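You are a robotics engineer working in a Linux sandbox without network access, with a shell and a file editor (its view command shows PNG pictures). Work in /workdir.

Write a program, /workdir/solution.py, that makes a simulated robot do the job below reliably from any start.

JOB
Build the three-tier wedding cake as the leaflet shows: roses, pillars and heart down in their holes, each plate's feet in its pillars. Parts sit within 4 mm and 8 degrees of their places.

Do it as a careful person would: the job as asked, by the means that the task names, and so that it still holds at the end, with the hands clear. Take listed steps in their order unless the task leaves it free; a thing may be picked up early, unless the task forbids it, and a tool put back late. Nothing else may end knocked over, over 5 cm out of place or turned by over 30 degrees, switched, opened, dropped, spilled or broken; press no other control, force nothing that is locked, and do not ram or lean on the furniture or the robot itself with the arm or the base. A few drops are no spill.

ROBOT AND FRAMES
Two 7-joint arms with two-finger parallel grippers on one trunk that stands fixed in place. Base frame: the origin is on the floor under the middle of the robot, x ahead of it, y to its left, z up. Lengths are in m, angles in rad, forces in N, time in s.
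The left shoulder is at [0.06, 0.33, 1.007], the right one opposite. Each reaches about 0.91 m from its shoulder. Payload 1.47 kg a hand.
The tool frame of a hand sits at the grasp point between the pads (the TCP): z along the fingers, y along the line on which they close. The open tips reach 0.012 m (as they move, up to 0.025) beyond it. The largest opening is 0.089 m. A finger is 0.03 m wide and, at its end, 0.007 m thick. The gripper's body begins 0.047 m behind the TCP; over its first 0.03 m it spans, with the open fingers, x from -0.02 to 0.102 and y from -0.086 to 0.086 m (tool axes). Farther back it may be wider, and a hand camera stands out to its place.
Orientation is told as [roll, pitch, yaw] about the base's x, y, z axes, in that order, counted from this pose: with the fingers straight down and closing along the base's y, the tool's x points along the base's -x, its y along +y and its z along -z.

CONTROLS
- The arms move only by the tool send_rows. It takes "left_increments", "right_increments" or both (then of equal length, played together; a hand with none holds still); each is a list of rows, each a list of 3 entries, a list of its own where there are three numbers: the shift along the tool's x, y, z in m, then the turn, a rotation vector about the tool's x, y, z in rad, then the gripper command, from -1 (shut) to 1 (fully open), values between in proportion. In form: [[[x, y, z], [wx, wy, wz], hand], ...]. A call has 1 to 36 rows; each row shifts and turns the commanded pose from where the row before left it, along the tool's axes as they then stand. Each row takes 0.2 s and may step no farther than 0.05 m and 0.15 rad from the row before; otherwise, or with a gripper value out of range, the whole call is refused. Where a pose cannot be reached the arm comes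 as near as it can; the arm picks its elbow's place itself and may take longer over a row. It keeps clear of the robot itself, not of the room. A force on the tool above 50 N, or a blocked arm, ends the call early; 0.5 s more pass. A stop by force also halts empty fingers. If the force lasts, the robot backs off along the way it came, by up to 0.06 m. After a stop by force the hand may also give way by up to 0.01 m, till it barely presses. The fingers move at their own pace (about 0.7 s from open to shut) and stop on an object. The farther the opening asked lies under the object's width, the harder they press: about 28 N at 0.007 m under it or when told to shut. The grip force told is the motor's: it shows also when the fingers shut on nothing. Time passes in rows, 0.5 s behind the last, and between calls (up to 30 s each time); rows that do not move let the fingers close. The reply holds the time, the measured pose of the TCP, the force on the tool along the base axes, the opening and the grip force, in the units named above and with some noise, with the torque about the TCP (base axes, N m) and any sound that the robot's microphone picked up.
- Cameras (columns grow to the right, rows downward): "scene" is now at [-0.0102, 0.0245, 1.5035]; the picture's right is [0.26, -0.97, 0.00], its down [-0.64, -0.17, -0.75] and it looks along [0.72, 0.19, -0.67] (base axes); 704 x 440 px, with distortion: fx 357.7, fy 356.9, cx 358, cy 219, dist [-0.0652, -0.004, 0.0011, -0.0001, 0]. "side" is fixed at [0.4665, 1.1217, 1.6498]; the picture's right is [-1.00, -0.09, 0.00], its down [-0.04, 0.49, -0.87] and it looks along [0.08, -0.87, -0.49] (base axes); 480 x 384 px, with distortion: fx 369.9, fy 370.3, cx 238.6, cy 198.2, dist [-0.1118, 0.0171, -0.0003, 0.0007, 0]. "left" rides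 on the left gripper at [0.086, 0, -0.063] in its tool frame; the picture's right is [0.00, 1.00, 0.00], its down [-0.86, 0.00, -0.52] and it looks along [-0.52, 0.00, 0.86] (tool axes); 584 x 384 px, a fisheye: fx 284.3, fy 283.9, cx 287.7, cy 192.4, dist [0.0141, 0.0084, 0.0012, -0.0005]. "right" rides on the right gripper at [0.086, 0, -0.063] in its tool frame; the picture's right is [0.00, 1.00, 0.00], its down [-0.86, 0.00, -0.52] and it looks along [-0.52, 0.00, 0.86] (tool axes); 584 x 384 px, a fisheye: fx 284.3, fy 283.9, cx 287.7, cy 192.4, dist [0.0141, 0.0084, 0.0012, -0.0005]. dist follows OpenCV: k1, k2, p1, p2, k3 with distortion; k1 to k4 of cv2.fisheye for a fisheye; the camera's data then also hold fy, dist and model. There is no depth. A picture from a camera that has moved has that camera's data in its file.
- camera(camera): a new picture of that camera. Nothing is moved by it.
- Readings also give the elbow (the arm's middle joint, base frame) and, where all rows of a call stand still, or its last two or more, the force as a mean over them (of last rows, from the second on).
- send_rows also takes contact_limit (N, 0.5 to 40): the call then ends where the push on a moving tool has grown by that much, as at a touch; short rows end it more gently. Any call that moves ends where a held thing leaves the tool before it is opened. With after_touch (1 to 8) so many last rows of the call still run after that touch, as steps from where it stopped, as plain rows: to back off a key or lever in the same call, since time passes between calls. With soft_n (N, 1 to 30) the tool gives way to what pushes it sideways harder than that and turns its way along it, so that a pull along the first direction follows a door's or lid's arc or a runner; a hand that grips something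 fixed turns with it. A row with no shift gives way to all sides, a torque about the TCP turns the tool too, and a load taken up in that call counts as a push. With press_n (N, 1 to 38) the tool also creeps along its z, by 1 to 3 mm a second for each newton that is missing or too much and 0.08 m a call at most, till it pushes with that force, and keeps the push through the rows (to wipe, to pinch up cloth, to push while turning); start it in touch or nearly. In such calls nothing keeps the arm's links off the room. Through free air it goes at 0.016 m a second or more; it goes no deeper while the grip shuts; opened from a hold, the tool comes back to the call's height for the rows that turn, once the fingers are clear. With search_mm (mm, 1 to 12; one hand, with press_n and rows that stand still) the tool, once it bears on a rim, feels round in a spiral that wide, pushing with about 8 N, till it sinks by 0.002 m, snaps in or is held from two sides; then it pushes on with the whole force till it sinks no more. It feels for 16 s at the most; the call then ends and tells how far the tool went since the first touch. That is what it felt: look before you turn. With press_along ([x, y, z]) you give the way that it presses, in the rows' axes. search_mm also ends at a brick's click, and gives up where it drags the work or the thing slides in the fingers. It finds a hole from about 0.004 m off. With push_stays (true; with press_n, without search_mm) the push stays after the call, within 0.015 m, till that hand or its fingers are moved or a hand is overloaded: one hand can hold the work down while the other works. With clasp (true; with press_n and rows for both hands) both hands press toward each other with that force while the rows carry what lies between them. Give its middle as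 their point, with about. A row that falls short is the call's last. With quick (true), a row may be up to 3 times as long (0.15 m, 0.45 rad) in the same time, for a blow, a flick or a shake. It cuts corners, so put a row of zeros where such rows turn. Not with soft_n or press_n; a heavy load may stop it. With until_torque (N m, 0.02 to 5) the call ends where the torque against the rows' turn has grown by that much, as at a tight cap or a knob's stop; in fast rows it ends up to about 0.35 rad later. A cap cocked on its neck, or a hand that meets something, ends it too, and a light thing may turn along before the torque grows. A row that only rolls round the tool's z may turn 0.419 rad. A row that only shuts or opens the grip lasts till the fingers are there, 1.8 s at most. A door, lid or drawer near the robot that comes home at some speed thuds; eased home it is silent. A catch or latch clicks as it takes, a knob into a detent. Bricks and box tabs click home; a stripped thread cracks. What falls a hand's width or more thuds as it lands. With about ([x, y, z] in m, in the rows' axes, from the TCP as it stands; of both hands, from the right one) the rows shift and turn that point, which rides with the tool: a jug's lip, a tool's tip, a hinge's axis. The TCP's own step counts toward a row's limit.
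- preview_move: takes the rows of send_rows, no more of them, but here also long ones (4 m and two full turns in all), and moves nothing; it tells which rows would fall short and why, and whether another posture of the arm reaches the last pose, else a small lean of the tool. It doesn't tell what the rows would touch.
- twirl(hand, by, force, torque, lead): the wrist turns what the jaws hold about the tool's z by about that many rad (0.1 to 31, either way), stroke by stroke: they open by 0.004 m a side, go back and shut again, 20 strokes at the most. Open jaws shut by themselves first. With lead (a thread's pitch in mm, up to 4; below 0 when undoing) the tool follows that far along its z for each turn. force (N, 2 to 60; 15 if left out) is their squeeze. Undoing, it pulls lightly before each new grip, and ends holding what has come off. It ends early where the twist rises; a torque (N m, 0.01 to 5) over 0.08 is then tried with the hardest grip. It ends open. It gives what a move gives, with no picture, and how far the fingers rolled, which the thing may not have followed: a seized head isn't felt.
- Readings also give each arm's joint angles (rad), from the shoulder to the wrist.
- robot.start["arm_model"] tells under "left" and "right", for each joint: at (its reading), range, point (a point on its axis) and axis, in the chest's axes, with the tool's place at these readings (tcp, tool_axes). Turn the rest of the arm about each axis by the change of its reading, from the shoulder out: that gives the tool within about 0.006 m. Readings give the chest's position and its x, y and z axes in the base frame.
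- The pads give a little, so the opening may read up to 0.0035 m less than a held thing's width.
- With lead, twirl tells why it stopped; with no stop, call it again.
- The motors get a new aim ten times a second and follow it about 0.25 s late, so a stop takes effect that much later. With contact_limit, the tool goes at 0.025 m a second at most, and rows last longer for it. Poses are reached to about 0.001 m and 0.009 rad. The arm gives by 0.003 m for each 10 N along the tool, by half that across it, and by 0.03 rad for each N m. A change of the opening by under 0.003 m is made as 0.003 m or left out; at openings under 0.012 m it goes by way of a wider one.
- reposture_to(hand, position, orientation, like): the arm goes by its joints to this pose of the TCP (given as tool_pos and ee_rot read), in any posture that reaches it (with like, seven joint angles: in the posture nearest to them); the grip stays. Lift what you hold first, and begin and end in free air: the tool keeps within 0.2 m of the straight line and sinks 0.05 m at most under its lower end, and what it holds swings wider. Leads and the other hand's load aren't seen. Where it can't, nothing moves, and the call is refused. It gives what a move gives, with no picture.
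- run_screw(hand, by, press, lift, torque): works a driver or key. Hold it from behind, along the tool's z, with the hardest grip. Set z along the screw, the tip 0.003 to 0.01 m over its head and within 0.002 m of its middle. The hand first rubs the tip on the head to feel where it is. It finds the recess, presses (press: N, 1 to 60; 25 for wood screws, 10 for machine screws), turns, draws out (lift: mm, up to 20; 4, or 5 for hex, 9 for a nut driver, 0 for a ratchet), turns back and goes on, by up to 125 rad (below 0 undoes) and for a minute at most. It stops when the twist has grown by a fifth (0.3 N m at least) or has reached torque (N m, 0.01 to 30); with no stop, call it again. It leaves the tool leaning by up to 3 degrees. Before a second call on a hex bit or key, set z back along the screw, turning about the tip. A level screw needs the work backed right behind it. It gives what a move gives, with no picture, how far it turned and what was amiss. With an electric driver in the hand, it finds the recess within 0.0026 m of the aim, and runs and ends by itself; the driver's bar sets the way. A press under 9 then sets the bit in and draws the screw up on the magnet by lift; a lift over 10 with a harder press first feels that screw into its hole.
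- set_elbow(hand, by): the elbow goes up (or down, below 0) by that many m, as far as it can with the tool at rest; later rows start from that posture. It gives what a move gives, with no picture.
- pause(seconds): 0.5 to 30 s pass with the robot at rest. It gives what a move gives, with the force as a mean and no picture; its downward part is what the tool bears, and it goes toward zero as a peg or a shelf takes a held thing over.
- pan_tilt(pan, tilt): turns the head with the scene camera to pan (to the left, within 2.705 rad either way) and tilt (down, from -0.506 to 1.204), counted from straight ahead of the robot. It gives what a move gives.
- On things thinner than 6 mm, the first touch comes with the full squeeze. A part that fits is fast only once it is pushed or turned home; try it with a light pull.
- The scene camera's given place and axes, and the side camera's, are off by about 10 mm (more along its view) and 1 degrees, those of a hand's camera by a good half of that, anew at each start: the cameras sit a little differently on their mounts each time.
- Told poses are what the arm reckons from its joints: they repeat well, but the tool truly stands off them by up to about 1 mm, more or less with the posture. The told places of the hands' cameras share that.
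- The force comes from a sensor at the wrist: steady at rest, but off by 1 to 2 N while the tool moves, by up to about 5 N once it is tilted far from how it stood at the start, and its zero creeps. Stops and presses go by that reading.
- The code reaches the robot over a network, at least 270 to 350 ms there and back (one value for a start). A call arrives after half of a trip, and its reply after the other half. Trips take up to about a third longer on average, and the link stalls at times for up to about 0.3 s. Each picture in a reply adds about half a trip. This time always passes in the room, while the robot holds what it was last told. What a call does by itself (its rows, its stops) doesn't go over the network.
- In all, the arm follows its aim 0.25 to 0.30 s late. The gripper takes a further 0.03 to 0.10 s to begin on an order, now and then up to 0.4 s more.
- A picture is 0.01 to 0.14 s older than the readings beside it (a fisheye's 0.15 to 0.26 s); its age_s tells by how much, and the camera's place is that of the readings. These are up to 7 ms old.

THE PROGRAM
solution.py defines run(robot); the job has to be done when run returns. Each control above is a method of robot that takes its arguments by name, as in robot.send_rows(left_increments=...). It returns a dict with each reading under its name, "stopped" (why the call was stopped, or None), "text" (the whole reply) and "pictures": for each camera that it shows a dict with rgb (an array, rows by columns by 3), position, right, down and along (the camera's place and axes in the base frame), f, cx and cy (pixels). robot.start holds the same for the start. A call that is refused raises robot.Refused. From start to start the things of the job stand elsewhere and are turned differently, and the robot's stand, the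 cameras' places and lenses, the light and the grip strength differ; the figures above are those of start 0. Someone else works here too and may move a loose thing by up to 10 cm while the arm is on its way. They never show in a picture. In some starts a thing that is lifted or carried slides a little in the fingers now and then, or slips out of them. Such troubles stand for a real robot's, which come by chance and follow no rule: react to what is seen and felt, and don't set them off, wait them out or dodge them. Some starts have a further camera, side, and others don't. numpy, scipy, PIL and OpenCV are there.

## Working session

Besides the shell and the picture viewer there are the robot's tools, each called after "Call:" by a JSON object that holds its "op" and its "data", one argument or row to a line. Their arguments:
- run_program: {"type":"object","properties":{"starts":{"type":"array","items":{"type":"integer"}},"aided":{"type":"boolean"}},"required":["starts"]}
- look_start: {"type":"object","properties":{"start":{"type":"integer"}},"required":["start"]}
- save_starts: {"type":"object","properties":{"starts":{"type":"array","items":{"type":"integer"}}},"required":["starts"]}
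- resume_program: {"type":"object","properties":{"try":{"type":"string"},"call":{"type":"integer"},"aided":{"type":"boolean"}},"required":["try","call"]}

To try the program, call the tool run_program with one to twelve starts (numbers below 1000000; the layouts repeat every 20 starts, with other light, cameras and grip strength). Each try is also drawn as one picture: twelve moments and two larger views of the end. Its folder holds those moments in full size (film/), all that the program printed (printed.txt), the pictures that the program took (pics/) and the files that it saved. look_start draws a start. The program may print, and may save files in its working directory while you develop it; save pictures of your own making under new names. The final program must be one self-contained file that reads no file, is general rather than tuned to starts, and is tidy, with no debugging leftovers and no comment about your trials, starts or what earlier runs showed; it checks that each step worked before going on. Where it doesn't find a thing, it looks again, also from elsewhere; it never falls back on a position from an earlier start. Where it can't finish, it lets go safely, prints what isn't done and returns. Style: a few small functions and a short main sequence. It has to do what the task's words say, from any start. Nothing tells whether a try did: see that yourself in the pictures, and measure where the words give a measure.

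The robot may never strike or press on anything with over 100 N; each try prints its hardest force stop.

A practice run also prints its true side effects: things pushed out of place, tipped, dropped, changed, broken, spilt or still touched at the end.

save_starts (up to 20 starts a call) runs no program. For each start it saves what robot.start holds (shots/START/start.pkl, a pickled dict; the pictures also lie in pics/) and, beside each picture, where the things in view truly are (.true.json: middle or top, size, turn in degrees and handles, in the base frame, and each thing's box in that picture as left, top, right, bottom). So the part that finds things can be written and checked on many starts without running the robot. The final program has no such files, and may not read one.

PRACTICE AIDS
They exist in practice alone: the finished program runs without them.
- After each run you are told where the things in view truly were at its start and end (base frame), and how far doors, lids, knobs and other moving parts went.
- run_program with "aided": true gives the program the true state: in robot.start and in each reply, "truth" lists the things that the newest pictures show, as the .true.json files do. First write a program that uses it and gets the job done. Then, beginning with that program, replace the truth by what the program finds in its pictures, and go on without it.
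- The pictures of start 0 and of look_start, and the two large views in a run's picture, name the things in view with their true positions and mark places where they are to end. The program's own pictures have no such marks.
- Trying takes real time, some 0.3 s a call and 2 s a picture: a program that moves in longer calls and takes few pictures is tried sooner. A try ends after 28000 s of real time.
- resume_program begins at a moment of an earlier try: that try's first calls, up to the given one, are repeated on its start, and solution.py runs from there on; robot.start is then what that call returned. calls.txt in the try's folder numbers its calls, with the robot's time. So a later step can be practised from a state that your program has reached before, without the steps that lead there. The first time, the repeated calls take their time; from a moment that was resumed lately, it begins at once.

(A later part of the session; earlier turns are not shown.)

```bash
cd /workdir; cat dev/final_d.py | sed -n 960,1400p
```

```text
            raise Trouble(f"the {kind.name} slipped out of the fingers")
        if short < kind.pin / 2:
            hand.release(peg_gap(kind))
            return
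    raise Trouble(f"the {kind.name} did not go into its hole")


def confirm_peg(hand, kind, hole, axes):
    """Looks whether a peg that was let go stands in its hole."""
    hand.scene.unconfirmed = hand, kind, hole, axes
    if norm(look_for_peg(hand, kind, hole, axes)[0] - hole) > 0.006:
        raise Trouble(f"the {kind.name} does not stand in its hole")
    hand.scene.unconfirmed = None


def place_peg(hands, peg, tier, number):
    """Moves a peg into the tier's hole of this number, or else back into its holder."""
    kind = peg.kind
    hand, pick, put = plan_grip(hands, peg, tier.holes()[0][number], tier.yaw)
    hands[hand is hands[0]].rest()
    seat = take_peg(hand, peg, pick)
    try:
        hole = sight_hole(hand, tier, number, seat, put)
        insert_peg(hand, kind, (hole - put @ seat, put))
    except Trouble:
        if holds(hand, kind):
            hand.travel((peg.at - pick @ seat + (kind.pin + 0.012) * UP, pick))
            insert_peg(hand, kind, (peg.at - pick @ seat, pick))
        raise
    hand.scene.pegs.remove(peg)
    tier.pegs[number] = kind
    confirm_peg(hand, kind, hole, put)


def fill_holes(hands, tier, kinds):
    """Puts pegs into the holes given as {number: kind}, the holes farthest from the hand first."""
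    def spare(kind):
        pegs = [peg for peg in hands[0].scene.pegs if peg.kind is kind]
        return first_found(sorted(pegs, key=lambda peg: norm(peg.at - tier.at)), kind.name)

    def distance(number):
        return norm(tier.holes()[0][number] - nearer_first(hands, spare(kinds[number]).at)[0].arm.shoulder)

    for number in sorted(kinds.keys() - tier.pegs.keys(), key=distance, reverse=True):
        place_peg(hands, spare(kinds[number]), tier, number)


# ---------------------------------------------------------------- tiers

SLOWLY = dict(step=0.004, turn=0.04)
LIFT = 0.05  # how far a tier is lifted before it is carried
HOVER = 0.012  # how far over its seat a tier is lined up


class Rim:
    """The place on a standing tier's plate where a hand takes it, and the hand's poses there.

    The riser is so low that the hand has to come in steeply, with the fingers passing beside the cake.
    """

    BITE = 0.027  # how far the lower finger's inner edge reaches past the rim

    def __init__(self, hand, tier, heading=radians(32), steep=radians(34), bite=BITE):
        self.kind, self.side, self.heading = tier.kind, hand.side, -hand.side * heading
        self.steep, self.bite, self.gap = steep, bite, max(0.016, 0.0085 + self.BITE * np.tan(steep))
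        plate, cake = tier.kind.plate, tier.kind.cake + 0.0024
        reach = self.BITE * np.cos(steep) + self.gap * np.sin(steep)
        slant = np.arccos((plate ** 2 + reach ** 2 - cake ** 2) / (2 * plate * reach))
        self.inward = level(self.heading - self.side * slant)
        self.span = plate + tier.kind.riser - 0.003
        beside = level(self.heading - self.side * np.pi / 2)
        self.edge = tier.at - tier.kind.height * UP + (self.span - plate) * self.inward + 0.002 * beside
        self.lean = self.slide = self.push = self.swing = 0.0  # of the plate, and of the fingers on the plate

    def pose(self, tip=0.0, rise=0.0, gap=PLATE_THICKNESS, pitch=0.0):
        """The lower finger under the rim, with the plate tipped over the riser's far edge."""
        tipped = turned(np.cross(UP, self.inward) * tip)
        rim = self.edge - (self.span - self.slide - self.push) * tipped @ self.inward + rise * UP
        axes = tipped @ aim(self.heading - self.side * self.swing, np.pi / 2 - pitch, -self.side * np.pi / 2)
        return rim - axes @ [-FINGER_HALF_WIDTH, -self.side * gap / 2, tip_length(gap) - self.bite], axes

    def around(self):
        """The open fingers over and under the rim, as the plate rests now."""
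        return self.pose(self.lean, -0.0025 if self.lean else -0.0015, self.gap, self.steep)


def watch(hand, target):
    """Takes up a pose that shows a tier's top at this place."""
    hand.travel(facing(target, aim(hand.heading_to(target), radians(52)), 0.21, up=13))
    hand.set_gap(0.0)


def measure_tier(view, tier, loose=False):
    """A tier's pose from a view of it. Only a loose one may lean or stand at another height."""
    rough = search_tier(view, tier.kind, grid(tier.at, 0.11, 0.001), tier.yaw) if tier.kind.pillars else None
    if rough:
        tier = shifted(tier, np.r_[(rough.at - tier.at) * [1, 1, loose], 0, 0, rough.yaw - tier.yaw])
    rise, lean = (0.005, 0.05) if loose and rough else (0.0002, 1e-4)
    for within in (0.007 if rough else 0.02, 0.004):
        sightings = sight_holes(view, tier, within)
        if not sightings:
            raise Trouble(f"the {tier.kind.name} is not where it should be")
        tier = fit_tier(tier, sightings, np.array([0.01, 0.01, rise, lean, lean, 0.05]))
    if not tier.kind.pillars:
        tier.axes = turned((garland_yaw(view, tier) - tier.yaw) * UP) @ tier.axes
    return tier


def measure_sockets(view, below, pillar):
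    """The middle of the four pillars' tops."""
    shifts = grid(pillar.height * UP, 0.026, 0.0003)
    score = np.mean([socket_score(view, pillar, hole + shifts) for hole in below.pillar_holes()], axis=0)
    value, shift = peak(score * (norm(shifts[..., :2], axis=-1) < 0.01), shifts)
    if value < 0.35:
        raise Trouble(f"the {pillar.name}s are not where they should be")
    return below.at + shift


def slid_off(tier, downhill, lean):
    """A copy of a tier that has slid this way till it rests on its riser's edge and the mat."""
    kind, turn = tier.kind, np.cross(UP, downhill) * lean
    edge = kind.riser * downhill - kind.height * UP
    top = (RISER_HEIGHT / np.sin(lean) - kind.plate) * downhill + kind.height * UP
    return shifted(tier, np.r_[edge + turned(turn) @ top, turn])


def measure_lean(view, tier):
    """The pose of a tier that leans on its riser, or None if it stands on it."""
    poses = [slid_off(tier, level(radians(angle)), radians(lean))
             for angle, lean in product(range(0, 360, 3), np.arange(11, 26, 0.5))]
    best = max([tier] + poses, key=lambda pose: outline_score(view, pose))
    if best is tier:
        return None
    sightings = sight_holes(view, best, 0.012)
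    if not sightings:
        raise Trouble(f"the {tier.kind.name} is not at its riser any more")
    return fit_tier(best, sightings, np.array([0.005, 0.005, 0.002, 0.03, 0.03, 0.2]))


def choose_rim(hand, tier):
    """Looks at a waiting tier. Returns where to take it, and the hand's pose for that."""
    view = hand.look()
    leaning = tier.handled and measure_lean(view, tier)
    if not leaning:
        tier.settle(measure_tier(view, tier))
        rim = Rim(hand, tier)
        return rim, rim.around()
    options, tilt = [], leaning.axes @ turned(-leaning.yaw * UP)
    for heading, steep, bite in product(radians((32, 38, 44, 50)), radians((4, 10, 16, 22, 28)), (0.016, 0.012)):
        rim = Rim(hand, tier, heading, steep, bite)
        place, axes = rim.around()
        entry = leaning.at + tilt @ (place - tier.at - 0.002 * rim.inward), tilt @ axes
        gaps = hand.gaps(entry, rim.gap, tier)
        if gaps[0] > 0.002 and gaps.min() > -0.004 and hand.arm.posture(*entry) is not None:
            options.append((min(gaps.min(), 0.002) + bite / 2 - 0.01 * (heading + steep), rim, entry))
    if not options:
        raise Trouble(f"the {tier.kind.name} lies too low for the fingers")
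    return max(options, key=lambda option: option[0])[1:]


def reach_rim(hand, rim, entry):
    """Brings the fingers over and under the rim."""
    place, axes = entry
    outside = place + 0.027 * axes[:, 0]
    hand.set_gap(rim.gap)
    hand.travel((outside + 0.1 * UP, axes))
    hand.move((outside, axes), step=0.015)
    hand.move(entry, step=0.003)


def tip_tier(hand, rim):
    """Tips the pinched tier up on its riser's far edge."""
    hand.move(rim.pose(np.arcsin(0.026 / rim.span)), **SLOWLY)
    if hand.gap < 0.002:
        raise Trouble(f"the {rim.kind.name}'s rim was not gripped")


def lean_tier(hand, rim):
    """Slides the tipped tier over its riser's edge till it leans on the mat."""
    rim.lean, rim.steep, rim.gap = np.arcsin(0.024 / rim.kind.plate), radians(3), 0.012
    slide = rim.span - 2 * rim.kind.plate + RISER_HEIGHT / np.sin(rim.lean)
    rim.slide = slide / 2
    hand.move(rim.pose(rim.lean - radians(1.5)), **SLOWLY)
    rim.slide = slide


def let_rest(hand, rim):
    """Lets go of the leaning tier, with the strain taken off its plate first."""
    hand.move(rim.pose(rim.lean, 0.002), **SLOWLY)
    hand.release(rim.gap)


def deepen_bite(hand, rim):
    """Takes the leaning tier's rim again over its whole width, till a trial lift leaves it firm."""
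    for push in 0.095 * rim.kind.plate + np.array([0.0, 0.003, 0.006]):
        let_rest(hand, rim)
        poses, grips = [], [(rim.push, rim.swing, rim.bite), (push, radians(12), rim.BITE)]
        for rim.push, rim.swing, rim.bite in np.linspace(*grips, 4):
            poses.append(rim.around())
        hand.move(*poses, step=0.002, turn=0.025)
        hand.opening = 0.0
        hand.move(rim.pose(rim.lean))
        if not -0.00035 < hand.gap - PLATE_THICKNESS < 0.0007:
            raise Trouble(f"the {rim.kind.name}'s rim does not lie flat between the fingers")
        hand.move(rim.pose(rim.lean / 2, 0.02), **SLOWLY)
        if hand.gap < 0.0044:
            return


def lift_tier(hand, tier, rim):
    """Pinches the rim and lifts the tier level. Returns where it is likely to be then."""
    kind, tier.handled = tier.kind, True
    hand.set_gap(0.0)
    tip_tier(hand, rim)
    if kind is MIDDLE or rim.bite < rim.BITE:  # the first pinch is too small for the weight
        lean_tier(hand, rim)
        deepen_bite(hand, rim)
    hand.move(rim.pose(rise=LIFT), **SLOWLY)
    if not 0.002 < hand.gap < 0.0052:
        raise Trouble(f"the {kind.name} is not held firmly")
    plate = tier.at + (rim.slide + rim.push + 0.008) * rim.inward + (LIFT - kind.height) * UP
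    outline = box_points((-kind.plate, kind.plate), (-kind.plate, kind.plate), (-FOOT_LENGTH, 0.0))
    outline = plate + outline[norm(outline[:, :2], axis=1) < kind.plate + 0.005]
    hand.load, hand.load_points = tier, (outline - hand.place) @ hand.axes
    return Tier(kind, plate + kind.height * UP, tier.yaw + hand.side * radians(6))


def put_back(hand, rim):
    """Rests the tier on its riser again, if the fingers still have it, and draws them out."""
    hand.set_gap(0.0)
    if hand.gap > 0.002:
        if hand.load:
            hand.carry(rim.pose(rise=LIFT))
        if not rim.lean:
            tip_tier(hand, rim)
            lean_tier(hand, rim)
        let_rest(hand, rim)
        hand.move(rim.around(), **SLOWLY)
    hand.release(rim.gap)
    hand.move((hand.goal[0] + 0.027 * hand.goal[1][:, 0], hand.goal[1]), step=0.006)
    hand.move(hand.raised(0.1), step=0.015)


def bringing(hand, tier, goal, rise):
    """The hand's pose that brings the tier it holds to so far over a goal."""
    turn = goal.axes @ tier.axes.T
    return goal.at + rise * UP - turn @ (tier.at - hand.goal[0]), turn @ hand.goal[1]


def hover_tier(hand, helper, goal, over_hand):
    """Steers the held tier to just over a goal by the other hand's camera.

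    A single hole doesn't tell its height; that is taken to be `over_hand` above the hand's.
    """
    for _ in range(2):
        expected = Tier(goal.kind, np.r_[goal.at[:2], hand.place[2] + over_hand], goal.yaw)
        seen = measure_tier(helper.look(), expected, loose=True)
        hand.move(bringing(hand, seen, goal, HOVER), step=0.004, turn=0.02)


def seat_tier(hand, helper, lifted, goal):
    """Lowers the held tier's feet into the sockets and lets go. Returns the tier as it is seen then."""
    hand.carry(bringing(hand, lifted, goal, 2 * HOVER))
    over_hand = goal.kind.height - PLATE_THICKNESS / 2
    for offset in probe_offsets()[:1] + probe_offsets()[:13]:
        hover_tier(hand, helper, shifted(goal, np.r_[offset, 0, 0, 0]), over_hand)
        hovering = hand.goal
        hand.follow(between(hovering, hand.raised(-HOVER - 0.003), 0.001, 1), contact_limit=4)
        short = hand.place[2] - hovering[0][2] + HOVER
        if short < FOOT_LENGTH / 2:
            hand.set_gap(0.014)
            seen = measure_tier(helper.look(), goal, loose=True)
            if norm(seen.at - goal.at) < 0.0035 and norm(turn_of(seen.axes @ goal.axes.T)[:2]) < radians(1.5):
                return seen
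            hand.set_gap(0.0)
        elif short > FOOT_LENGTH - 0.001:  # the feet stand on the pillars' rims, which tells their height
            over_hand -= min(short - FOOT_LENGTH - 0.0005, 0.003)
        hand.move(hovering, **SLOWLY)
    raise Trouble(f"the {goal.kind.name}'s feet did not go into the pillars")


def place_tier(hands, tier, below, pillar):
    """Stands a tier on the pillars of the one below, or else back on its riser."""
    if tier.placed:
        return
    hand, helper = nearer_first(hands, tier.at)
    watch(hand, tier.at)
    watch(helper, below.at + (pillar.height + tier.kind.height - 0.005) * UP)
    goal = Tier(tier.kind, measure_sockets(helper.look(), below, pillar) + tier.kind.height * UP, below.yaw)
    rim, entry = choose_rim(hand, tier)
    reach_rim(hand, rim, entry)
    try:
        seen = seat_tier(hand, helper, lift_tier(hand, tier, rim), goal)
    except Trouble:
        put_back(hand, rim)
        raise
    tier.settle(seen)
    tier.at[2], tier.placed = goal.at[2], True
    hand.release(0.014)
    outward = level(bearing(hand.place - tier.at))
    hand.move((hand.goal[0] + 0.05 * outward, hand.goal[1]), step=0.008)
    if norm(measure_tier(helper.look(), tier, loose=True).at - tier.at) > 0.004:
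        raise Trouble(f"the {tier.kind.name} shifted as the hand left it")


# ---------------------------------------------------------------- the job

ATTEMPTS = 6


def build(hands, scene):
    """The leaflet's steps in their order. Steps that are done already are passed over."""
    bottom, middle, top = (scene.tiers[kind] for kind in (BOTTOM, MIDDLE, TOP))
    if scene.unconfirmed:
        hover_over(*scene.unconfirmed)
        confirm_peg(*scene.unconfirmed)
    fill_holes(hands, bottom, {0: RED, 1: PINK, 2: PINK, 3: PINK, 4: PINK})
    fill_holes(hands, bottom, dict.fromkeys(range(5, 9), LONG))
    place_tier(hands, middle, bottom, LONG)
    fill_holes(hands, middle, dict.fromkeys(range(4), YELLOW))
    fill_holes(hands, middle, dict.fromkeys(range(4, 8), SHORT))
    place_tier(hands, top, middle, SHORT)
    fill_holes(hands, top, {0: HEART})


def withdraw(robot, hands):
    """Opens the fingers a little and takes both hands away."""
    for hand in hands:
        with suppress(Trouble, robot.Refused):
            hand.release(max(hand.opening, hand.gap + 0.01))
            hand.rest(back_out=0.04)


def report(scene):
    undone = [f"{scene.left_over(kind)} x {kind.name}" for kind in PEG_KINDS if scene.left_over(kind)]
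    undone += [kind.name for kind in (MIDDLE, TOP) if not scene.is_placed(kind)]
    undone += [f"the {scene.unconfirmed[1].name} that was let go last"] if scene.unconfirmed else []
    print("Not in place: " + ", ".join(undone) if undone else "The cake is built.")


def run(robot):
    scene = Scene()
    hands = [Hand(robot, name, scene) for name in ("left", "right")]
    for attempt in range(ATTEMPTS):
        try:
            survey(hands, scene, attempt)
            build(hands, scene)
            break
        except (Trouble, robot.Refused) as trouble:
            print("Trouble:", trouble)
        finally:
            withdraw(robot, hands)
    report(scene)
```

```bash
cd /workdir; ls runs | tail -20; sed -n 418,470p runs/077_start186240/calls.txt | cut -c1-260; cat runs/077_start186240/printed.txt | tail -20 | cut -c1-300
```

```text
070_start24670
070_start33985
070_start402768
070_start509113
070_start58321
070_start615437
070_start72566
070_start730442
070_start871259
070_start97152
071_start186240
072_start186240
073_start186240
074_start186240
075_start186240
076_start186240
076_start27342
077_start186240
078_start186240
079_start186240
418 723.0 s send_rows
419 725.4 s send_rows
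420 733.2 s send_rows
421 733.5 s camera
422 734.0 s camera
423 735.8 s send_rows
424 736.0 s camera
425 737.2 s send_rows
426 741.3 s send_rows
427 743.3 s send_rows
428 743.6 s camera
429 746.0 s send_rows
430 746.4 s camera
431 747.8 s pause
432 749.8 s reposture_to
433 750.9 s send_rows
434 753.0 s send_rows
435 755.0 s reposture_to
436 757.1 s reposture_to
437 759.7 s reposture_to
438 761.1 s send_rows
439 762.5 s send_rows
440 762.8 s camera
441 766.0 s send_rows
442 767.7 s send_rows
443 768.0 s camera
444 769.8 s send_rows
445 771.4 s send_rows
446 773.2 s reposture_to
447 774.5 s send_rows
448 774.8 s camera
449 777.0 s send_rows
450 779.6 s send_rows
451 780.6 s send_rows
452 782.3 s send_rows
453 783.7 s send_rows
454 788.2 s send_rows
455 789.4 s send_rows
456 791.3 s send_rows
457 791.5 s camera
458 793.0 s send_rows
459 794.2 s send_rows
460 795.8 s send_rows
461 797.4 s send_rows
462 800.5 s reposture_to
463 801.7 s send_rows
The cake is built.
```

```bash
cd /workdir; cat src/x20.py src/x21.py src/x22.py; cat mk.sh; ls runs/077_start186240 runs/077_start186240/film runs/077_start186240/pics | head -60; cat runs/077_start186240/log.txt | cut -c1-220 | head -60
```

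```text
RESUME = b'gASVYxEAAAAAAAB9lCiMA21hdJSMFm51bXB5Ll9jb3JlLm11bHRpYXJyYXmUjAZzY2FsYXKUk5SMBW51bXB5lIwFZHR5cGWUk5SMAmY4lImIh5RSlChLA4wBPJROTk5K/////0r/////SwB0lGJDCBB83KK8p+c/lIaUUpSMBnN0YW5kc5RdlCgoaARoCkMIDc3Qm7Zc6j+UhpRSlGgEaApDCC7vlHjGldQ/lIaUUpRHP6R64UeuFHtoBGgKQwjdSKlviXToP5SGlFKUdJQoaARoCkMIGhMM8RbH6j+UhpRSlGgEaApDCOpLJ7FmGMq/lIaUUpRHP5qfvnbItDloGnSUKGgEaApDCH9qvHSTGOQ/lIaUUpRoBGgKQwjRItv5fmq8v5SGlFKURz+jdLxqfvnbaARoCkMIM1fWISdk6D+UhpRSlHSUKGgEaApDCH9qvHSTGOQ/lIaUUpRoBGgKQwghsHJoke3Ev5SGlFKURz+jdLxqfvnbaCt0lChoBGgKQwh/arx0kxjkP5SGlFKUaARoCkMIy6FFtvP9zL+UhpRSlEc/o3S8an7522grdJQoaARoCkMIf2q8dJMY5D+UhpRSlGgEaApDCBODwMqhRda/lIaUUpRHP6N0vGp++dtoK3SUKGgEaApDCH9qvHSTGOQ/lIaUUpRoBGgKQwi9dJMYBFbSv5SGlFKURz+jdLxqfvnbaCt0lChoBGgKQwgnMQisHFrmP5SGlFKUaARoCkMIHVpkO99Pxb+UhpRSlEc/o3S8an7522grdJQoaARoCkMIJzEIrBxa5j+UhpRSlGgEaApDCMuhRbbz/cy/lIaUUpRHP6N0vGp++dtoK3SUKGgEaApDCCcxCKwcWuY/lIaUUpRoBGgKQwgTg8DKoUXWv5SGlFKURz+jdLxqfvnbaCt0lChoBGgKQwgnMQisHFrmP5SGlFKUaARoCkMIPN9PjZdu0r+UhpRSlEc/o3S8an7522grdJQoaARoCkMIqMZLN4lB5j+UhpRSlGgEaApDCNV46SYxCLy/lIaUUpRHP6N0vGp++dtoK3SUKGgEaApDCKwcWmQ73+U/lIaUUpRoBGgKQwiNl24Sg8DWP5SGlFKURz+jdLxqfvnbaCt0lChoBGgKQwisHFpkO9/lP5SGlFKUaARoCkMIN4lBYOXQ0j+UhpRSlEc/o3S8an7522grdJQoaARoCkMIrBxaZDvf5T+UhpRSlGgEaApDCGIQWDm0yNo/lIaUUpRHP6N0vGp++dtoK3SUKGgEaApDCG3n+6nx0uU/lIaUUpRoBGgKQwjD9Shcj8LNP5SGlFKURz+jdLxqfvnbaCt0lChoBGgKQwjC9Shcj8LjP5SGlFKUaARoCkMIN4lBYOXQ0j+UhpRSlEc/o3S8an7522grdJQoaARoCkMIAiuHFtnO4z+UhpRSlGgEaApDCGIQWDm0yNo/lIaUUpRHP6N0vGp++dtoK3SUKGgEaApDCML1KFyPwuM/lIaUUpRoBGgKQwjD9Shcj8LNP5SGlFKURz+jdLxqfvnbaCt0lChoBGgKQwjC9Shcj8LjP5SGlFKUaARoCkMIjZduEoPA1j+UhpRSlEc/o3S8an7522grdJRljAV0aWVyc5RdlCgojAtib3R0b20gdGllcpRoAowMX3JlY29uc3RydWN0lJOUaAWMB25kYXJyYXmUk5RLAIWUQwFilIeUUpQoSwFLA4WUaAqJQxixBLAnQuPoPybxnlzCM60/HqmOQKxP6j+UdJRiaKhoqksAhZRorIeUUpQoSwFLA0sDhpRoColDSK5SQXn3/+8/62RYpSJcZz8AAAAAAAAAAOtkWKUiXGe/rlJBeff/7z8AAAAAAAAAAAAAAAAAAAAAAAAAAAAAAAAAAAAAAADwP5R0lGKIfZQoSwGMCXBpbmsgcm9zZZRLAmi5SwCMCHJlZCByb3NllEsEaLlLA2i5SwiMC2xvbmcgcGlsbGFylEsFaLtLB2i7SwZou3V0lCiMC21pZGRsZSB0aWVylGioaKpLAIWUaKyHlFKUKEsBSwOFlGgKiUMYg00/qq/j6D/AlDbi9OqsP/QheGfdV+4/lHSUYmioaKpLAIWUaKyHlFKUKEsBSwNLA4aUaAqJQ0gxdryW/v/vP1/Iz7PGAVO/AAAAAAAAAABfyM+zxgFTPzF2vJb+/+8/AAAAAAAAAAAAAAAAAAAAAAAAAAAAAAAAAAAAAAAA8D+UdJRiiH2UKEsAjAt5ZWxsb3cgcm9zZZRLAWjLSwNoy0sCaMt1dJQojAh0b3AgdGllcpRoqGiqSwCFlGish5RSlChLAUsDhZRoColDGBoTDPEWx+o/6ksnsWYYyr/0MjP/ST/qP5R0lGJoqGiqSwCFlGish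5RSlChLAUsDSwOGlGgKiUNIrlJBeff/7z/rZFilIlxnPwAAAAAAAAAA62RYpSJcZ7+uUkF59//vPwAAAAAAAAAAAAAAAAAAAAAAAAAAAAAAAAAAAAAAAPA/lHSUYol9lHSUZYwEcGVnc5RdlCiMBWhlYXJ0lGioaKpLAIWUaKyHlFKUKEsBSwOFlGgKiUMYqMZLN4lB5j/VeOkmMQi8vzNX1iEnZOg/lHSUYkcAAAAAAAAAAIeUjAxzaG9ydCBwaWxsYXKUaKhoqksAhZRorIeUUpQoSwFLA4WUaAqJQxjC9Shcj8LjPzeJQWDl0NI/M1fWISdk6D+UdJRiRwAAAAAAAAAAh5Ro5mioaKpLAIWUaKyHlFKUKEsBSwOFlGgKiUMYAiuHFtnO4z9iEFg5tMjaPzNX1iEnZOg/lHSUYkcAAAAAAAAAAIeUaOZoqGiqSwCFlGish5RSlChLAUsDhZRoColDGML1KFyPwuM/w/UoXI/CzT8zV9YhJ2ToP5R0lGJHAAAAAAAAAACHlGjmaKhoqksAhZRorIeUUpQoSwFLA4WUaAqJQxjC9Shcj8LjP42XbhKDwNY/M1fWISdk6D+UdJRiRwAAAAAAAAAAh5RljAVoYW5kc5RdlCgoaKhoqksAhZRorIeUUpQoSwFLBoWUaAqJQzAAkW2zGIJiv5zsJB+bPFi/Q+vGSadNfr81l8mr2UQRP/9uJSOVoxa/YNTCBdKpgD+UdJRiaKhoqksAhZRorIeUUpQoSwFLA4WUaAqJQxgAAAAAAAAAAAAAAAAAAAAAAAAAAAAAAACUdJRiaKhoqksAhZRorIeUUpQoSwFLA4WUaAqJQxgAAABA+oEUQAAAAEC6MRRAAAAAwAyzE0CUdJRiRz+MrAgxJul5fZQojARzaWRllEsBjAR6ZXJvlGioaKpLAIWUaKyHlFKUKEsBSweFlGgKiUM4G7tE9dbA57+u2F92Tx7Qv02h8xq7RKW/H/RsVn0u/j84+MJkqmCEv+kOYmcKHfg/i4nNx7XhAkCUdJRijAZsaW1pdHOUaKhoqksAhZRorIeUUpQoSwFLB0sChpRoColDcJCIKZFEbwjAkIgpkURvCEDfFcH/VjIAwCeDo+TVeQBAkIgpkURvCMCQiCmRRG8IQOWzPA/uzqq/L26jAbxFCUCQiCmRRG8IwJCIKZFEbwhAZeQs7GmH+r9fe2ZJgNoIQJCIKZFEbwjAkIgpkURvCECUdJRijAZwb2ludHOUaKhoqksAhZRorIeUUpQoSwFLB0sDhpRoColDqDNMbamDvK4/28AdqFMe1T94eqUsQxzwPzNMbamDvK4/28AdqFMe1T94eqUsQxzwPxeQKHoBcnk/9UbvTE/10T+7Jw8Ltab0P2BELnqfkaU/eISqA+ZC1D8jufyH9Nv0P7VM0HAUatI/ElJ1l9324T86kst/SL/1P7VM0HAUatI/ElJ1l9324T86kst/SL/1P/d7Yp0q39U/dq3W7PWs4z/gLZCg+DH0P5R0lGKMBGF4ZXOUaKhoqksAhZRorIeUUpQoSwFLB0sDhpRoColDqAAAAAAAAAAAAAAAAAAAAAAAAAAAAADwv21n7Sxin+W/BgE6GuiW5z8AAAAAAAAAANYV6Z7hhcc/9+sY6CyPxT/dIWR4Yv3uv9UvtUUrjea/r+ClDWSz5j/6/q1aShiFv8KvF4ECrOa/54Aw4Jp95r+8GNvdvE6wP+HJlqzGiea/e3OnyV635j+EwLAwUWJAvxi5cVuEMSq/9iUNWDo4Oj/CGlDK///vP5R0lGKMA3RjcJRoqGiqSwCFlGish5RSlChLAUsDhZRoColDGDJeb3Iq39U/lFS/NSSs4z9bIEHxY8zxP5R0lGKMBHRvb2yUaKhoqksAhZRorIeUUpQoSwFLA0sDhpRoColDSDXlrzUAAPC/LEMc6+I2Gr8Kt2OHhDEqPyxDHOviNhq/NeWvNQAA8D82ZgqEOjg6vy1DHOviNiq/LUMc6+I2Or8AAAAAAADwv5R0lGKMCHNob3VsZGVylGioaKpLAIWUaKyHlFKUKEsBSwOFlGgKiUMYM0xtqYO8rj/bwB2oUx7VP3h6pSxDHPA/lHSUYnV0lChoqGiqSwCFlGish5RSlChLAUsGhZRoColDMCCAHt7EmHw/3zD51eF3ZT/5JUgup0l2PyE8KowmlVE/udWYfKV/gr+BrPSJKNCEv5R0lGJoqGiqSwCFlGish5RSlChLAUsDhZRoColDGABgLjoUPSa/ADxzfM9aFr8ARgjh0K1UP5R0lGJoqGiqSwCFlGish5RSlChLAUsDhZRoColDGAAAAAArUBRAAAAAgHEVFEAAAABA/YcTQJR0lGJHP6N0vGp++dt9lChqGAEAAEr/////ahkBAABoq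GiqSwCFlGish5RSlChLAUsHhZRoColDON8a2CrB4u0/TyMtlbcj1L8eUDblCu/Qv6VrJt9sMwBA7Eyh8xq7tL9FKowtBLn2PxgmUwWjkgPAlHSUYmogAQAAaKhoqksAhZRorIeUUpQoSwFLB0sChpRoColDcJCIKZFEbwjAkIgpkURvCEDfFcH/VjIAwCeDo+TVeQBAkIgpkURvCMCQiCmRRG8IQOWzPA/uzqq/L26jAbxFCUCQiCmRRG8IwJCIKZFEbwhAZeQs7GmH+r9fe2ZJgNoIQJCIKZFEbwjAkIgpkURvCECUdJRiaicBAABoqGiqSwCFlGish5RSlChLAUsHSwOGlGgKiUOo+dSxSumZrj9jSbn7HB/Vv3h6pSxDHPA/+dSxSumZrj9jSbn7HB/Vv3h6pSxDHPA/85OLrXfqdz+e1NFQJ8nZv8QgsHJokfQ/dYLLnXhSpz+lgQY4ENTXvxniWBe30fQ/2E3GhNpn1D9kfskhPaDDv0T67evAOfU/2E3GhNpn1D9kfskhPaDDv0T67evAOfU/AXbJk/8k2D/L67HCZ8q6v1pCPujZrPM/lHSUYmouAQAAaKhoqksAhZRorIeUUpQoSwFLB0sDhpRoColDqAAAAAAAAAAAAAAAAAAAAAAAAAAAAADwP04JkKaIuOm/BxFvqK4J4z8AAAAAAAAAAG13DYivk8e/ArCTjlHZz7/KTDwnj23uP5AGy0HhFuS/vkMbVd/F6D9OLjfyb7y0P+kv+Q7gVOg/i0MhhwA75D9YP5B0NA/DvzaJ2RQddeS/ih3ZSlKb6D/HKFgWyn1NP/gmHQyOsjM/KBP1KYTvVj9JRLXZ/f/vv5R0lGJqNQEAAGioaKpLAIWUaKyHlFKUKEsBSwOFlGgKiUMYTWPeV6Mm2D+71Aj9TL26v9Y07zhFR/E/lHSUYmo8AQAAaKhoqksAhZRorIeUUpQoSwFLA0sDhpRoColDSEjcxhP//++/+n5qvHSTWD+eJ9hej7IzP/p+arx0k1g/SNzGE///7z+kbV+0he9WP2EyVTAqqTO/x7q4jQbwVj8AAAAAAADwv5R0lGJqQwEAAGioaKpLAIWUaKyHlFKUKEsBSwOFlGgKiUMY+dSxSumZrj9jSbn7HB/Vv3h6pSxDHPA/lHSUYnV0lGV1Lg=='
VARIANTS = ["plain"]
ROUNDS = 4
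def run(robot):
    hands = resumed(robot); scene = hands[0].scene; hand = hands[0]; tier = scene.tiers[MIDDLE]
    state = dict(variant=None, where=None); hands[1].rest()
    def yaw():
        at = hand.place + PEG_AHEAD * level(bearing(hand.axes[:, 2]))
        ts = [t for t in robot.camera(camera="left")["truth"] if "short pillar" in t["name"] and norm(np.array(t["centre"][:2]) - at[:2]) < 0.03]
        return (ts[0]["yaw"], ts[0].get("tilt")) if ts else None
    plain = Hand.release
    def spy(self, opening):
        a, force = yaw(), self.force
        if state["variant"] == "lift":
            self.follow([self.raised(0.001)])
        if state["variant"] == "small":
            self.set_gap(opening - 0.009)
        plain(self, opening); b = yaw()
        self.move(self.raised(0.03), step=0.012); c = yaw()
        log("SPIN", state["variant"], state["where"], state["first"], a, b, c, force - state["free"])
    Hand.release = spy
    look = Hand.look
    pegs = sorted([p for p in scene.pegs if p.kind is SHORT], key=lambda p: norm(p.at - tier.at))
    homes = [p.at.copy() for p in pegs]; count = 0
    for r in range(ROUNDS):
        for peg, home, number in zip(pegs, homes, (7, 4, 6, 5)):
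            for where in ("cake", "holder"):
                state["variant"], state["where"] = VARIANTS[(r + number) % len(VARIANTS)], where
                goal = tier.holes()[0][number] if where == "cake" else home
                _, pick, put = plan_grip(hands, peg, goal, 0.0)
                seat = take_peg(hand, peg, pick); state["first"], state["free"] = yaw(), hand.force
                if where == "cake":
                    home[:] = peg.at; goal = sight_hole(hand, tier, number, seat, put)
                else:
                    hand.travel((goal - put @ seat + (SHORT.pin + 0.012) * UP, put))
                insert_peg(hand, SHORT, (goal - put @ seat, put)); peg.at = goal.copy()
_look_for_peg, _failed = look_for_peg, set()
def look_for_peg(hand, kind, near, axes):
    found = _look_for_peg(hand, kind, near, axes)
    if hand.scene.unconfirmed and kind in (PINK, SHORT, HEART) and kind not in _failed:
        _failed.add(kind); raise Trouble("practice: check of the " + kind.name)
    return found
RESUME = b'gASVYBAAAAAAAAB9lCiMA21hdJSMFm51bXB5Ll9jb3JlLm11bHRpYXJyYXmUjAZzY2FsYXKUk5SMBW51bXB5lIwFZHR5cGWUk5SMAmY4lImIh5RSlChLA4wBPJROTk5K/////0r/////SwB0lGJDCBB83KK8p+c/lIaUUpSMBnN0YW5kc5RdlCgoaARoCkMIDc3Qm7Zc6j+UhpRSlGgEaApDCC7vlHjGldQ/lIaUUpRHP6R64UeuFHtoBGgKQwjdSKlviXToP5SGlFKUdJQoaARoCkMIGhMM8RbH6j+UhpRSlGgEaApDCOpLJ7FmGMq/lIaUUpRHP5qfvnbItDloGnSUKGgEaApDCH9qvHSTGOQ/lIaUUpRoBGgKQwjRItv5fmq8v5SGlFKURz+jdLxqfvnbaARoCkMIM1fWISdk6D+UhpRSlHSUKGgEaApDCH9qvHSTGOQ/lIaUUpRoBGgKQwghsHJoke3Ev5SGlFKURz+jdLxqfvnbaCt0lChoBGgKQwh/arx0kxjkP5SGlFKUaARoCkMIy6FFtvP9zL+UhpRSlEc/o3S8an7522grdJQoaARoCkMIf2q8dJMY5D+UhpRSlGgEaApDCBODwMqhRda/lIaUUpRHP6N0vGp++dtoK3SUKGgEaApDCH9qvHSTGOQ/lIaUUpRoBGgKQwi9dJMYBFbSv5SGlFKURz+jdLxqfvnbaCt0lChoBGgKQwgnMQisHFrmP5SGlFKUaARoCkMIHVpkO99Pxb+UhpRSlEc/o3S8an7522grdJQoaARoCkMIJzEIrBxa5j+UhpRSlGgEaApDCMuhRbbz/cy/lIaUUpRHP6N0vGp++dtoK3SUKGgEaApDCCcxCKwcWuY/lIaUUpRoBGgKQwgTg8DKoUXWv5SGlFKURz+jdLxqfvnbaCt0lChoBGgKQwgnMQisHFrmP5SGlFKUaARoCkMIPN9PjZdu0r+UhpRSlEc/o3S8an7522grdJQoaARoCkMIqMZLN4lB5j+UhpRSlGgEaApDCNV46SYxCLy/lIaUUpRHP6N0vGp++dtoK3SUKGgEaApDCKwcWmQ73+U/lIaUUpRoBGgKQwiNl24Sg8DWP5SGlFKURz+jdLxqfvnbaCt0lChoBGgKQwisHFpkO9/lP5SGlFKUaARoCkMIN4lBYOXQ0j+UhpRSlEc/o3S8an7522grdJQoaARoCkMIrBxaZDvf5T+UhpRSlGgEaApDCGIQWDm0yNo/lIaUUpRHP6N0vGp++dtoK3SUKGgEaApDCG3n+6nx0uU/lIaUUpRoBGgKQwjD9Shcj8LNP5SGlFKURz+jdLxqfvnbaCt0lChoBGgKQwjC9Shcj8LjP5SGlFKUaAR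oCkMIN4lBYOXQ0j+UhpRSlEc/o3S8an7522grdJQoaARoCkMIAiuHFtnO4z+UhpRSlGgEaApDCGIQWDm0yNo/lIaUUpRHP6N0vGp++dtoK3SUKGgEaApDCML1KFyPwuM/lIaUUpRoBGgKQwjD9Shcj8LNP5SGlFKURz+jdLxqfvnbaCt0lChoBGgKQwjC9Shcj8LjP5SGlFKUaARoCkMIjZduEoPA1j+UhpRSlEc/o3S8an7522grdJRljAV0aWVyc5RdlCgojAtib3R0b20gdGllcpRoAowMX3JlY29uc3RydWN0lJOUaAWMB25kYXJyYXmUk5RLAIWUQwFilIeUUpQoSwFLA4WUaAqJQxixBLAnQuPoPybxnlzCM60/HqmOQKxP6j+UdJRiaKhoqksAhZRorIeUUpQoSwFLA0sDhpRoColDSK5SQXn3/+8/62RYpSJcZz8AAAAAAAAAAOtkWKUiXGe/rlJBeff/7z8AAAAAAAAAAAAAAAAAAAAAAAAAAAAAAAAAAAAAAADwP5R0lGKIfZQoSwGMCXBpbmsgcm9zZZRLAmi5SwCMCHJlZCByb3NllEsEaLlLA2i5SwiMC2xvbmcgcGlsbGFylEsFaLtLB2i7SwZou3V0lCiMC21pZGRsZSB0aWVylGioaKpLAIWUaKyHlFKUKEsBSwOFlGgKiUMYg00/qq/j6D/AlDbi9OqsP/QheGfdV+4/lHSUYmioaKpLAIWUaKyHlFKUKEsBSwNLA4aUaAqJQ0gxdryW/v/vP1/Iz7PGAVO/AAAAAAAAAABfyM+zxgFTPzF2vJb+/+8/AAAAAAAAAAAAAAAAAAAAAAAAAAAAAAAAAAAAAAAA8D+UdJRiiH2UKEsAjAt5ZWxsb3cgcm9zZZRLAWjLSwNoy0sCaMtLB4wMc2hvcnQgcGlsbGFylEsEaMxLBmjMSwVozHV0lCiMCHRvcCB0aWVylGioaKpLAIWUaKyHlFKUKEsBSwOFlGgKiUMYxZ0wocfi6D+uCI0a71asP2kjP3S5zfA/lHSUYmioaKpLAIWUaKyHlFKUKEsBSwNLA4aUaAqJQ0izvdKU/P/vP3kwTBFYlV0/AAAAAAAAAAB5MEwRWJVdv7O90pT8/+8/AAAAAAAAAAAAAAAAAAAAAAAAAAAAAAAAAAAAAAAA8D+UdJRiiH2UdJRljARwZWdzlF2UjAVoZWFydJRoqGiqSwCFlGish5RSlChLAUsDhZRoColDGKjGSzeJQeY/1XjpJjEIvL8zV9YhJ2ToP5R0lGJHAAAAAAAAAACHlGGMBWhhbmRzlF2UKChoqGiqSwCFlGish5RSlChLAUsGhZRoColDMACRbbMYgmK/nOwkH5s8WL9D68ZJp01+vzWXyavZRBE//24lI5WjFr9g1MIF0qmAP5R0lGJoqGiqSwCFlGish5RSlChLAUsDhZRoColDGAAAAAAAAAAAAAAAAAAAAAAAAAAAAAAAAJR0lGJoqGiqSwCFlGish5RSlChLAUsDhZRoColDGAAAAED6gRRAAAAAQLoxFEAAAADADLMTQJR0lGJHAAAAAAAAAAB9lCiMBHNpZGWUSwGMBHplcm+UaKhoqksAhZRorIeUUpQoSwFLB4WUaAqJQzgbu0T11sDnv67YX3ZPHtC/TaHzGrtEpb8f9GxWfS7+Pzj4wmSqYIS/6Q5iZwod+D+Lic3HteECQJR0lGKMBmxpbWl0c5RoqGiqSwCFlGish5RSlChLAUsHSwKGlGgKiUNwkIgpkURvCMCQiCmRRG8IQN8Vwf9WMgDAJ4Oj5NV5AECQiCmRRG8IwJCIKZFEbwhA5bM8D+7Oqr8vbqMBvEUJQJCIKZFEbwjAkIgpkURvCEBl5CzsaYf6v197ZkmA2ghAkIgpkURvCMCQiCmRRG8IQJR0lGKMBnBvaW50c5RoqGiqSwCFlGish5RSlChLAUsHSwOGlGgKiUOoM0xtqYO8rj/bwB2oUx7VP3h6pSxDHPA/M0xtqYO8rj/bwB2oUx7VP3h6pSxDHPA/F5AoegFyeT/1Ru9MT/XRP7snDwu1pvQ/YEQuep+RpT94hKoD5kLUPyO5/If02/Q/tUzQcBRq0j8SUnWX3fbhPzqSy39Iv/U/tUzQcBRq0j8SUnWX3fbhPzqSy39Iv/U/93tinSrf1T92rdbs9azjP+AtkKD4MfQ/lHSUYowEYXhlc5RoqGiqSwCFlGish5RSlChLAUsHSwOGlGgKiUOoAAAAAAAAAAAAAAAAAAAAAAAAAAAAAPC/bWftLGKf5b8GAToa6JbnPwAAAAAAAAAA1hXpnuGFxz/36xjoLI/FP90hZHhi/e6/1S+1RSuN5r+v4KUNZLPmP/r+rVpKGIW/wq8XgQKs5r/ngDDgmn3mv7wY2928TrA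/4cmWrMaJ5r97c6fJXrfmP4TAsDBRYkC/GLlxW4QxKr/2JQ1YOjg6P8IaUMr//+8/lHSUYowDdGNwlGioaKpLAIWUaKyHlFKUKEsBSwOFlGgKiUMYMl5vcirf1T+UVL81JKzjP1sgQfFjzPE/lHSUYowEdG9vbJRoqGiqSwCFlGish5RSlChLAUsDSwOGlGgKiUNINeWvNQAA8L8sQxzr4jYavwq3Y4eEMSo/LEMc6+I2Gr815a81AADwPzZmCoQ6ODq/LUMc6+I2Kr8tQxzr4jY6vwAAAAAAAPC/lHSUYowIc2hvdWxkZXKUaKhoqksAhZRorIeUUpQoSwFLA4WUaAqJQxgzTG2pg7yuP9vAHahTHtU/eHqlLEMc8D+UdJRidXSUKGioaKpLAIWUaKyHlFKUKEsBSwaFlGgKiUMwIIAe3sSYfD/fMPnV4XdlP/klSC6nSXY/ITwqjCaVUT+51Zh8pX+Cv4Gs9Iko0IS/lHSUYmioaKpLAIWUaKyHlFKUKEsBSwOFlGgKiUMYAGAuOhQ9Jr8APHN8z1oWvwBGCOHQrVQ/lHSUYmioaKpLAIWUaKyHlFKUKEsBSwOFlGgKiUMYAAAAACtQFEAAAACAcRUUQAAAAED9hxNAlHSUYkc/jKwIMSbpeX2UKGj8Sv////9o/WioaKpLAIWUaKyHlFKUKEsBSweFlGgKiUM43xrYKsHi7T9PIy2VtyPUvx5QNuUK79C/pWsm32wzAEDsTKHzGru0v0UqjC0EufY/GCZTBaOSA8CUdJRiagQBAABoqGiqSwCFlGish5RSlChLAUsHSwKGlGgKiUNwkIgpkURvCMCQiCmRRG8IQN8Vwf9WMgDAJ4Oj5NV5AECQiCmRRG8IwJCIKZFEbwhA5bM8D+7Oqr8vbqMBvEUJQJCIKZFEbwjAkIgpkURvCEBl5CzsaYf6v197ZkmA2ghAkIgpkURvCMCQiCmRRG8IQJR0lGJqCwEAAGioaKpLAIWUaKyHlFKUKEsBSwdLA4aUaAqJQ6j51LFK6ZmuP2NJufscH9W/eHqlLEMc8D/51LFK6ZmuP2NJufscH9W/eHqlLEMc8D/zk4utd+p3P57U0VAnydm/xCCwcmiR9D91gsudeFKnP6WBBjgQ1Ne/GeJYF7fR9D/YTcaE2mfUP2R+ySE9oMO/RPrt68A59T/YTcaE2mfUP2R+ySE9oMO/RPrt68A59T8BdsmT/yTYP8vrscJnyrq/WkI+6Nms8z+UdJRiahIBAABoqGiqSwCFlGish5RSlChLAUsHSwOGlGgKiUOoAAAAAAAAAAAAAAAAAAAAAAAAAAAAAPA/TgmQpoi46b8HEW+orgnjPwAAAAAAAAAAbXcNiK+Tx78CsJOOUdnPv8pMPCePbe4/kAbLQeEW5L++QxtV38XoP04uN/JvvLQ/6S/5DuBU6D+LQyGHADvkP1g/kHQ0D8O/NonZFB115L+KHdlKUpvoP8coWBbKfU0/+CYdDI6yMz8oE/UphO9WP0lEtdn9/++/lHSUYmoZAQAAaKhoqksAhZRorIeUUpQoSwFLA4WUaAqJQxhNY95XoybYP7vUCP1Mvbq/1jTvOEVH8T+UdJRiaiABAABoqGiqSwCFlGish5RSlChLAUsDSwOGlGgKiUNISNzGE///77/6fmq8dJNYP54n2F6PsjM/+n5qvHSTWD9I3MYT///vP6RtX7SF71Y/YTJVMCqpM7/HuriNBvBWPwAAAAAAAPC/lHSUYmonAQAAaKhoqksAhZRorIeUUpQoSwFLA4WUaAqJQxj51LFK6ZmuP2NJufscH9W/eHqlLEMc8D+UdJRidXSUZXUu'

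_above = above
def above(hand, kind, seat, axes):
    place, _ = _above(hand, kind, seat, axes)
    if hand.scene.unconfirmed: place[:2] = peg_pose(kind, seat, axes)[0][:2]
    return place, axes
#!/bin/bash
# mk.sh [final|extra.py]
cd /workdir/src
if [ "$1" = final ]; then cat [a-y]_*.py | grep -v '# DEV$' > ../solution.py; else cat [a-z]_*.py $1 > ../solution.py; fi
cd ..; python -c "import solution"; wc -l solution.py
runs/077_start186240:
calls.txt
film
film.png
log.txt
pics
printed.txt
solution.py
state_heart.pkl
state_long_pillar.pkl
state_pink_rose.pkl
state_short_pillar.pkl
state_yellow_rose.pkl
v001.pkl
v002.pkl
v003.pkl
v004.pkl

runs/077_start186240/film:
00_569s.png
01_600s.png
02_600s.png
03_632s.png
04_666s.png
05_666s.png
06_702s.png
07_702s.png
08_741s.png
09_781s.png
10_781s.png
11_802s.png

runs/077_start186240/pics:
485_left.json
485_left.png
495_right.json
495_right.png
498_right.json
498_right.png
503_right.json
503_right.png
513_right.json
513_right.png
CHECKPOINT pink rose 747.8
CHECKPOINT long pillar 747.8
CHECKPOINT yellow rose 747.8
CHECKPOINT short pillar 747.8
=== peg heart [ 0.6955 -0.1095  0.7622] -> [0.7777 0.0554 1.0502]
plan right [57.      0.     -0.1035] [22.4, 22.4]
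left reposture [0.66   0.4704 0.939 ] err [ 0.      0.4    -0.2257] q [-0.38  0.32  0.12  2.35 -0.12 -0.58  0.02] dq 0.02 gap 0.0 t 749.8 
left rows 1 at [0.6602 0.4697 0.9392] err [ 0.2    -0.3    -0.0257] q [-0.38  0.32  0.12  2.35 -0.11 -0.58  0.02] F [0.8 1.7 0. ] gap 0.0 t 750.9 G 22.5 
right rows 2 at [ 0.7444 -0.1051  0.9937] err [-0.2873 -0.5106  0.    ] q [-0.69  1.83  1.79  1.95  0.23 -0.67 -0.48] F [-0.2 -0.1 -0.1] gap 0.0141 t 753.0 G 0.2 
right reposture [ 0.7114 -0.1043  0.9682] err [ 0.1967 -0.396  -0.6878] q [-0.64  1.03  1.26  2.08  0.22 -0.7  -0.  ] dq 0.04 gap 0.0141 t 755.0 
right reposture [ 0.6778 -0.1034  0.9442] err [ 0.0806 -0.1815  0.1243] q [ 0.11  0.44  0.34  2.18  0.29 -0.57  0.28] dq 0.01 gap 0.0141 t 757.1 
right reposture [ 0.644  -0.1023  0.9189] err [-0.2355  0.2331 -0.3635] q [ 1.43  0.66 -1.01  2.26  0.26 -0.32  0.49] dq 0.03 gap 0.0141 t 759.7 
right rows 3 at [ 0.7046 -0.1017  0.8541] err [ 0.3645  0.8331 -0.1635] q [ 1.11  0.87 -0.78  2.01  0.21 -0.38  0.57] F [-0.2  0.7  0.4] gap 0.0141 t 761.1 G 0.0 
right rows 1 at [ 0.7043 -0.1023  0.8539] err [-0.1177 -0.1835 -0.2818] q [ 1.11  0.86 -0.78  2.02  0.21 -0.38  0.57] F [-0.3  0.2  0. ] gap 0.0605 t 762.5 G 0.2 
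   picture 1 right
blob heart 0.2008 [1.0628 1.5091 0.    ]
right rows 10 at [ 0.6879 -0.1011  0.8075] err [-0.1985 -0.2719 -0.7635] q [ 1.48  1.48 -1.26  1.66  0.53  0.55  1.2 ] F [-0.3  0.2  0.3] gap 0.0605 t 766.0 G 0.0 
right rows 1 at [ 0.6879 -0.1011  0.8078] err [-0.0993 -0.136  -0.0818] q [ 1.48  1.48 -1.26  1.66  0.53  0.55  1.2 ] F [-0.3  0.1  0.2] gap 0.0525 t 767.7 G 28.1 
   picture 2 right
right rows 4 at [ 0.6877 -0.102   0.8402] err [-0.2993 -1.036   0.3182] q [ 1.5   1.42 -1.3   1.68  0.51  0.57  1.17] F [-0.1  0.3  0. ] gap 0.0525 t 769.8 G 27.7 
right rows 2 at [ 0.6412 -0.0629  0.8693] err [-0.3301  0.444  -0.7409] q [ 1.66  1.38 -1.35  1.74  0.48  0.67  1.2 ] F [-0.5  0.3 -0.2] gap 0.0525 t 771.4 G 28.2 
right reposture [0.6313 0.0555 1.1284] err [-0.4251 -0.0995  0.5882] q [ 1.75  0.61 -1.32  1.71 -0.05  0.43  0.79] dq 0.01 gap 0.0525 t 773.2 
right rows 2 at [0.6911 0.0555 1.1278] err [-0.625   0.0088 -0.0118] q [ 1.44  0.68 -1.11  1.48  0.03  0.45  0.7 ] F [-0.5  0.2  0. ] gap 0.0525 t 774.5 G 27.6 
   picture 3 right
refresh 1 [ 2.0655 -8.6289  0.0105] -0.1035 [-0.  0.]
right rows 6 at [0.7689 0.046  1.1208] err [ 0.1096 -0.7268 -0.0223] q [ 1.09  0.83 -0.91  1.13  0.13  0.52  0.6 ] F [-0.4  0.1  0.1] gap 0.0521 t 777.0 G 26.8 
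try [ 0. -0.  0.]
right rows 18 at [0.7688 0.0462 1.1122] err [ 0.0096 -0.5268 17.3777] q [ 1.09  0.83 -0.91  1.15  0.12  0.5   0.61] F [-0.4  0.   0.6] gap 0.0521 t 779.6 G 27.1 stopped in row 9 (right hand): the force on the tool change
probe heart [0. 0. 0.] short 16.3777 [ 0.  -0.1  0.5]
right rows 1 at [0.7688 0.0462 1.1122] err [-0.0271 -0.2238 -0.0039] q [ 1.09  0.83 -0.91  1.15  0.12  0.5   0.61] F [-0.4 -0.1  0.6] gap 0.0521 t 780.6 G 27.5 
right rows 12 at [0.7684 0.0464 1.112 ] err [-0.3904 -0.2668 17.1777] q [ 1.1   0.83 -0.91  1.16  0.12  0.49  0.61] F [-0.2 -0.3  1. ] gap 0.0521 t 782.3 G 27.1 stopped in row 5 (right hand): the force on the tool change
probe heart [ 0.   -0.06  0.  ] short 16.1777 [ 0.2 -0.4  0.9]
right rows 3 at [0.7693 0.0438 1.1207] err [ 0.5096  0.0732 -0.1223] q [ 1.08  0.82 -0.9   1.13  0.12  0.52  0.6 ] F [-0.4  0.2 -0.2] gap 0.0521 t 783.7 G 27.7 
try [ 0. -3.  0.]
right rows 18 at [0.7696 0.0437 1.0942] err [ 0.8096 -0.0268 -0.6223] q [ 1.1   0.84 -0.9   1.2   0.12  0.46  0.62] F [0.2 0.1 0.1] gap 0.0521 t 788.2 G 27.1 
probe heart [0. 0. 0.] short -1.6223 [ 0.6 -0.1  0.3]
right rows 1 at [0.7696 0.0437 1.0955] err [ 0.8096 -0.0268  0.6777] q [ 1.1   0.84 -0.9   1.2   0.12  0.46  0.62] F [-0.2  0.3 -0.1] gap 0.0609 t 789.4 G 0.1 
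right rows 5 at [0.7693 0.0469 1.1424] err [0.5817 0.173  0.1259] q [ 1.05  0.82 -0.88  1.05  0.12  0.59  0.59] F [-0.1  0.1  0.4] gap 0.0609 t 791.3 G 0.0 
   picture 4 right
blob heart 0.1534 [ 3.2168  0.3342 -0.    ]
CHECKPOINT heart 791.3
left rows 1 at [0.6602 0.4697 0.9391] err [ 0.1    -0.15   -0.1128] q [-0.38  0.32  0.12  2.35 -0.11 -0.58  0.02] F [0.5 2.  0. ] gap 0.0101 t 793.0 G 0.0 
right rows 1 at [0.7692 0.0469 1.1423] err [ 0.1909  0.0865 -0.037 ] q [ 1.05  0.82 -0.88  1.05  0.12  0.59  0.59] F [-0.3 -0.2  0.2] gap 0.0708 t 794.2 G 0.0 
right rows 4 at [0.7355 0.0458 1.1636] err [-0.0025 -1.1133 -0.5842] q [ 1.19  0.71 -0.96  1.21  0.05  0.58  0.62] F [-0.3  0.2  0. ] gap 0.0708 t 795.8 G 0.0 
right rows 2 at [0.6756 0.0471 1.1645] err [0.0985 0.5822 0.6079] q [ 1.49  0.58 -1.13  1.49 -0.08  0.52  0.73] F [-0.4  0.5  0.2] gap 0.0708 t 797.4 G 0.1 
right reposture [ 0.6006 -0.4593  0.9689] err [-0.2812  0.2958 -0.3635] q [-0.29  0.1  -0.03  2.57 -0.23 -0.58  0.13] dq 0.09 gap 0.0708 t 800.5 
right rows 2 at [ 0.66   -0.4705  0.9391] err [ 0.0303 -0.4853 -0.1635] q [-0.33  0.33  0.05  2.35 -0.16 -0.59  0.06] F [-0.1  0.  -0.1] gap 0.0708 t 801.7 G 0.0 
```

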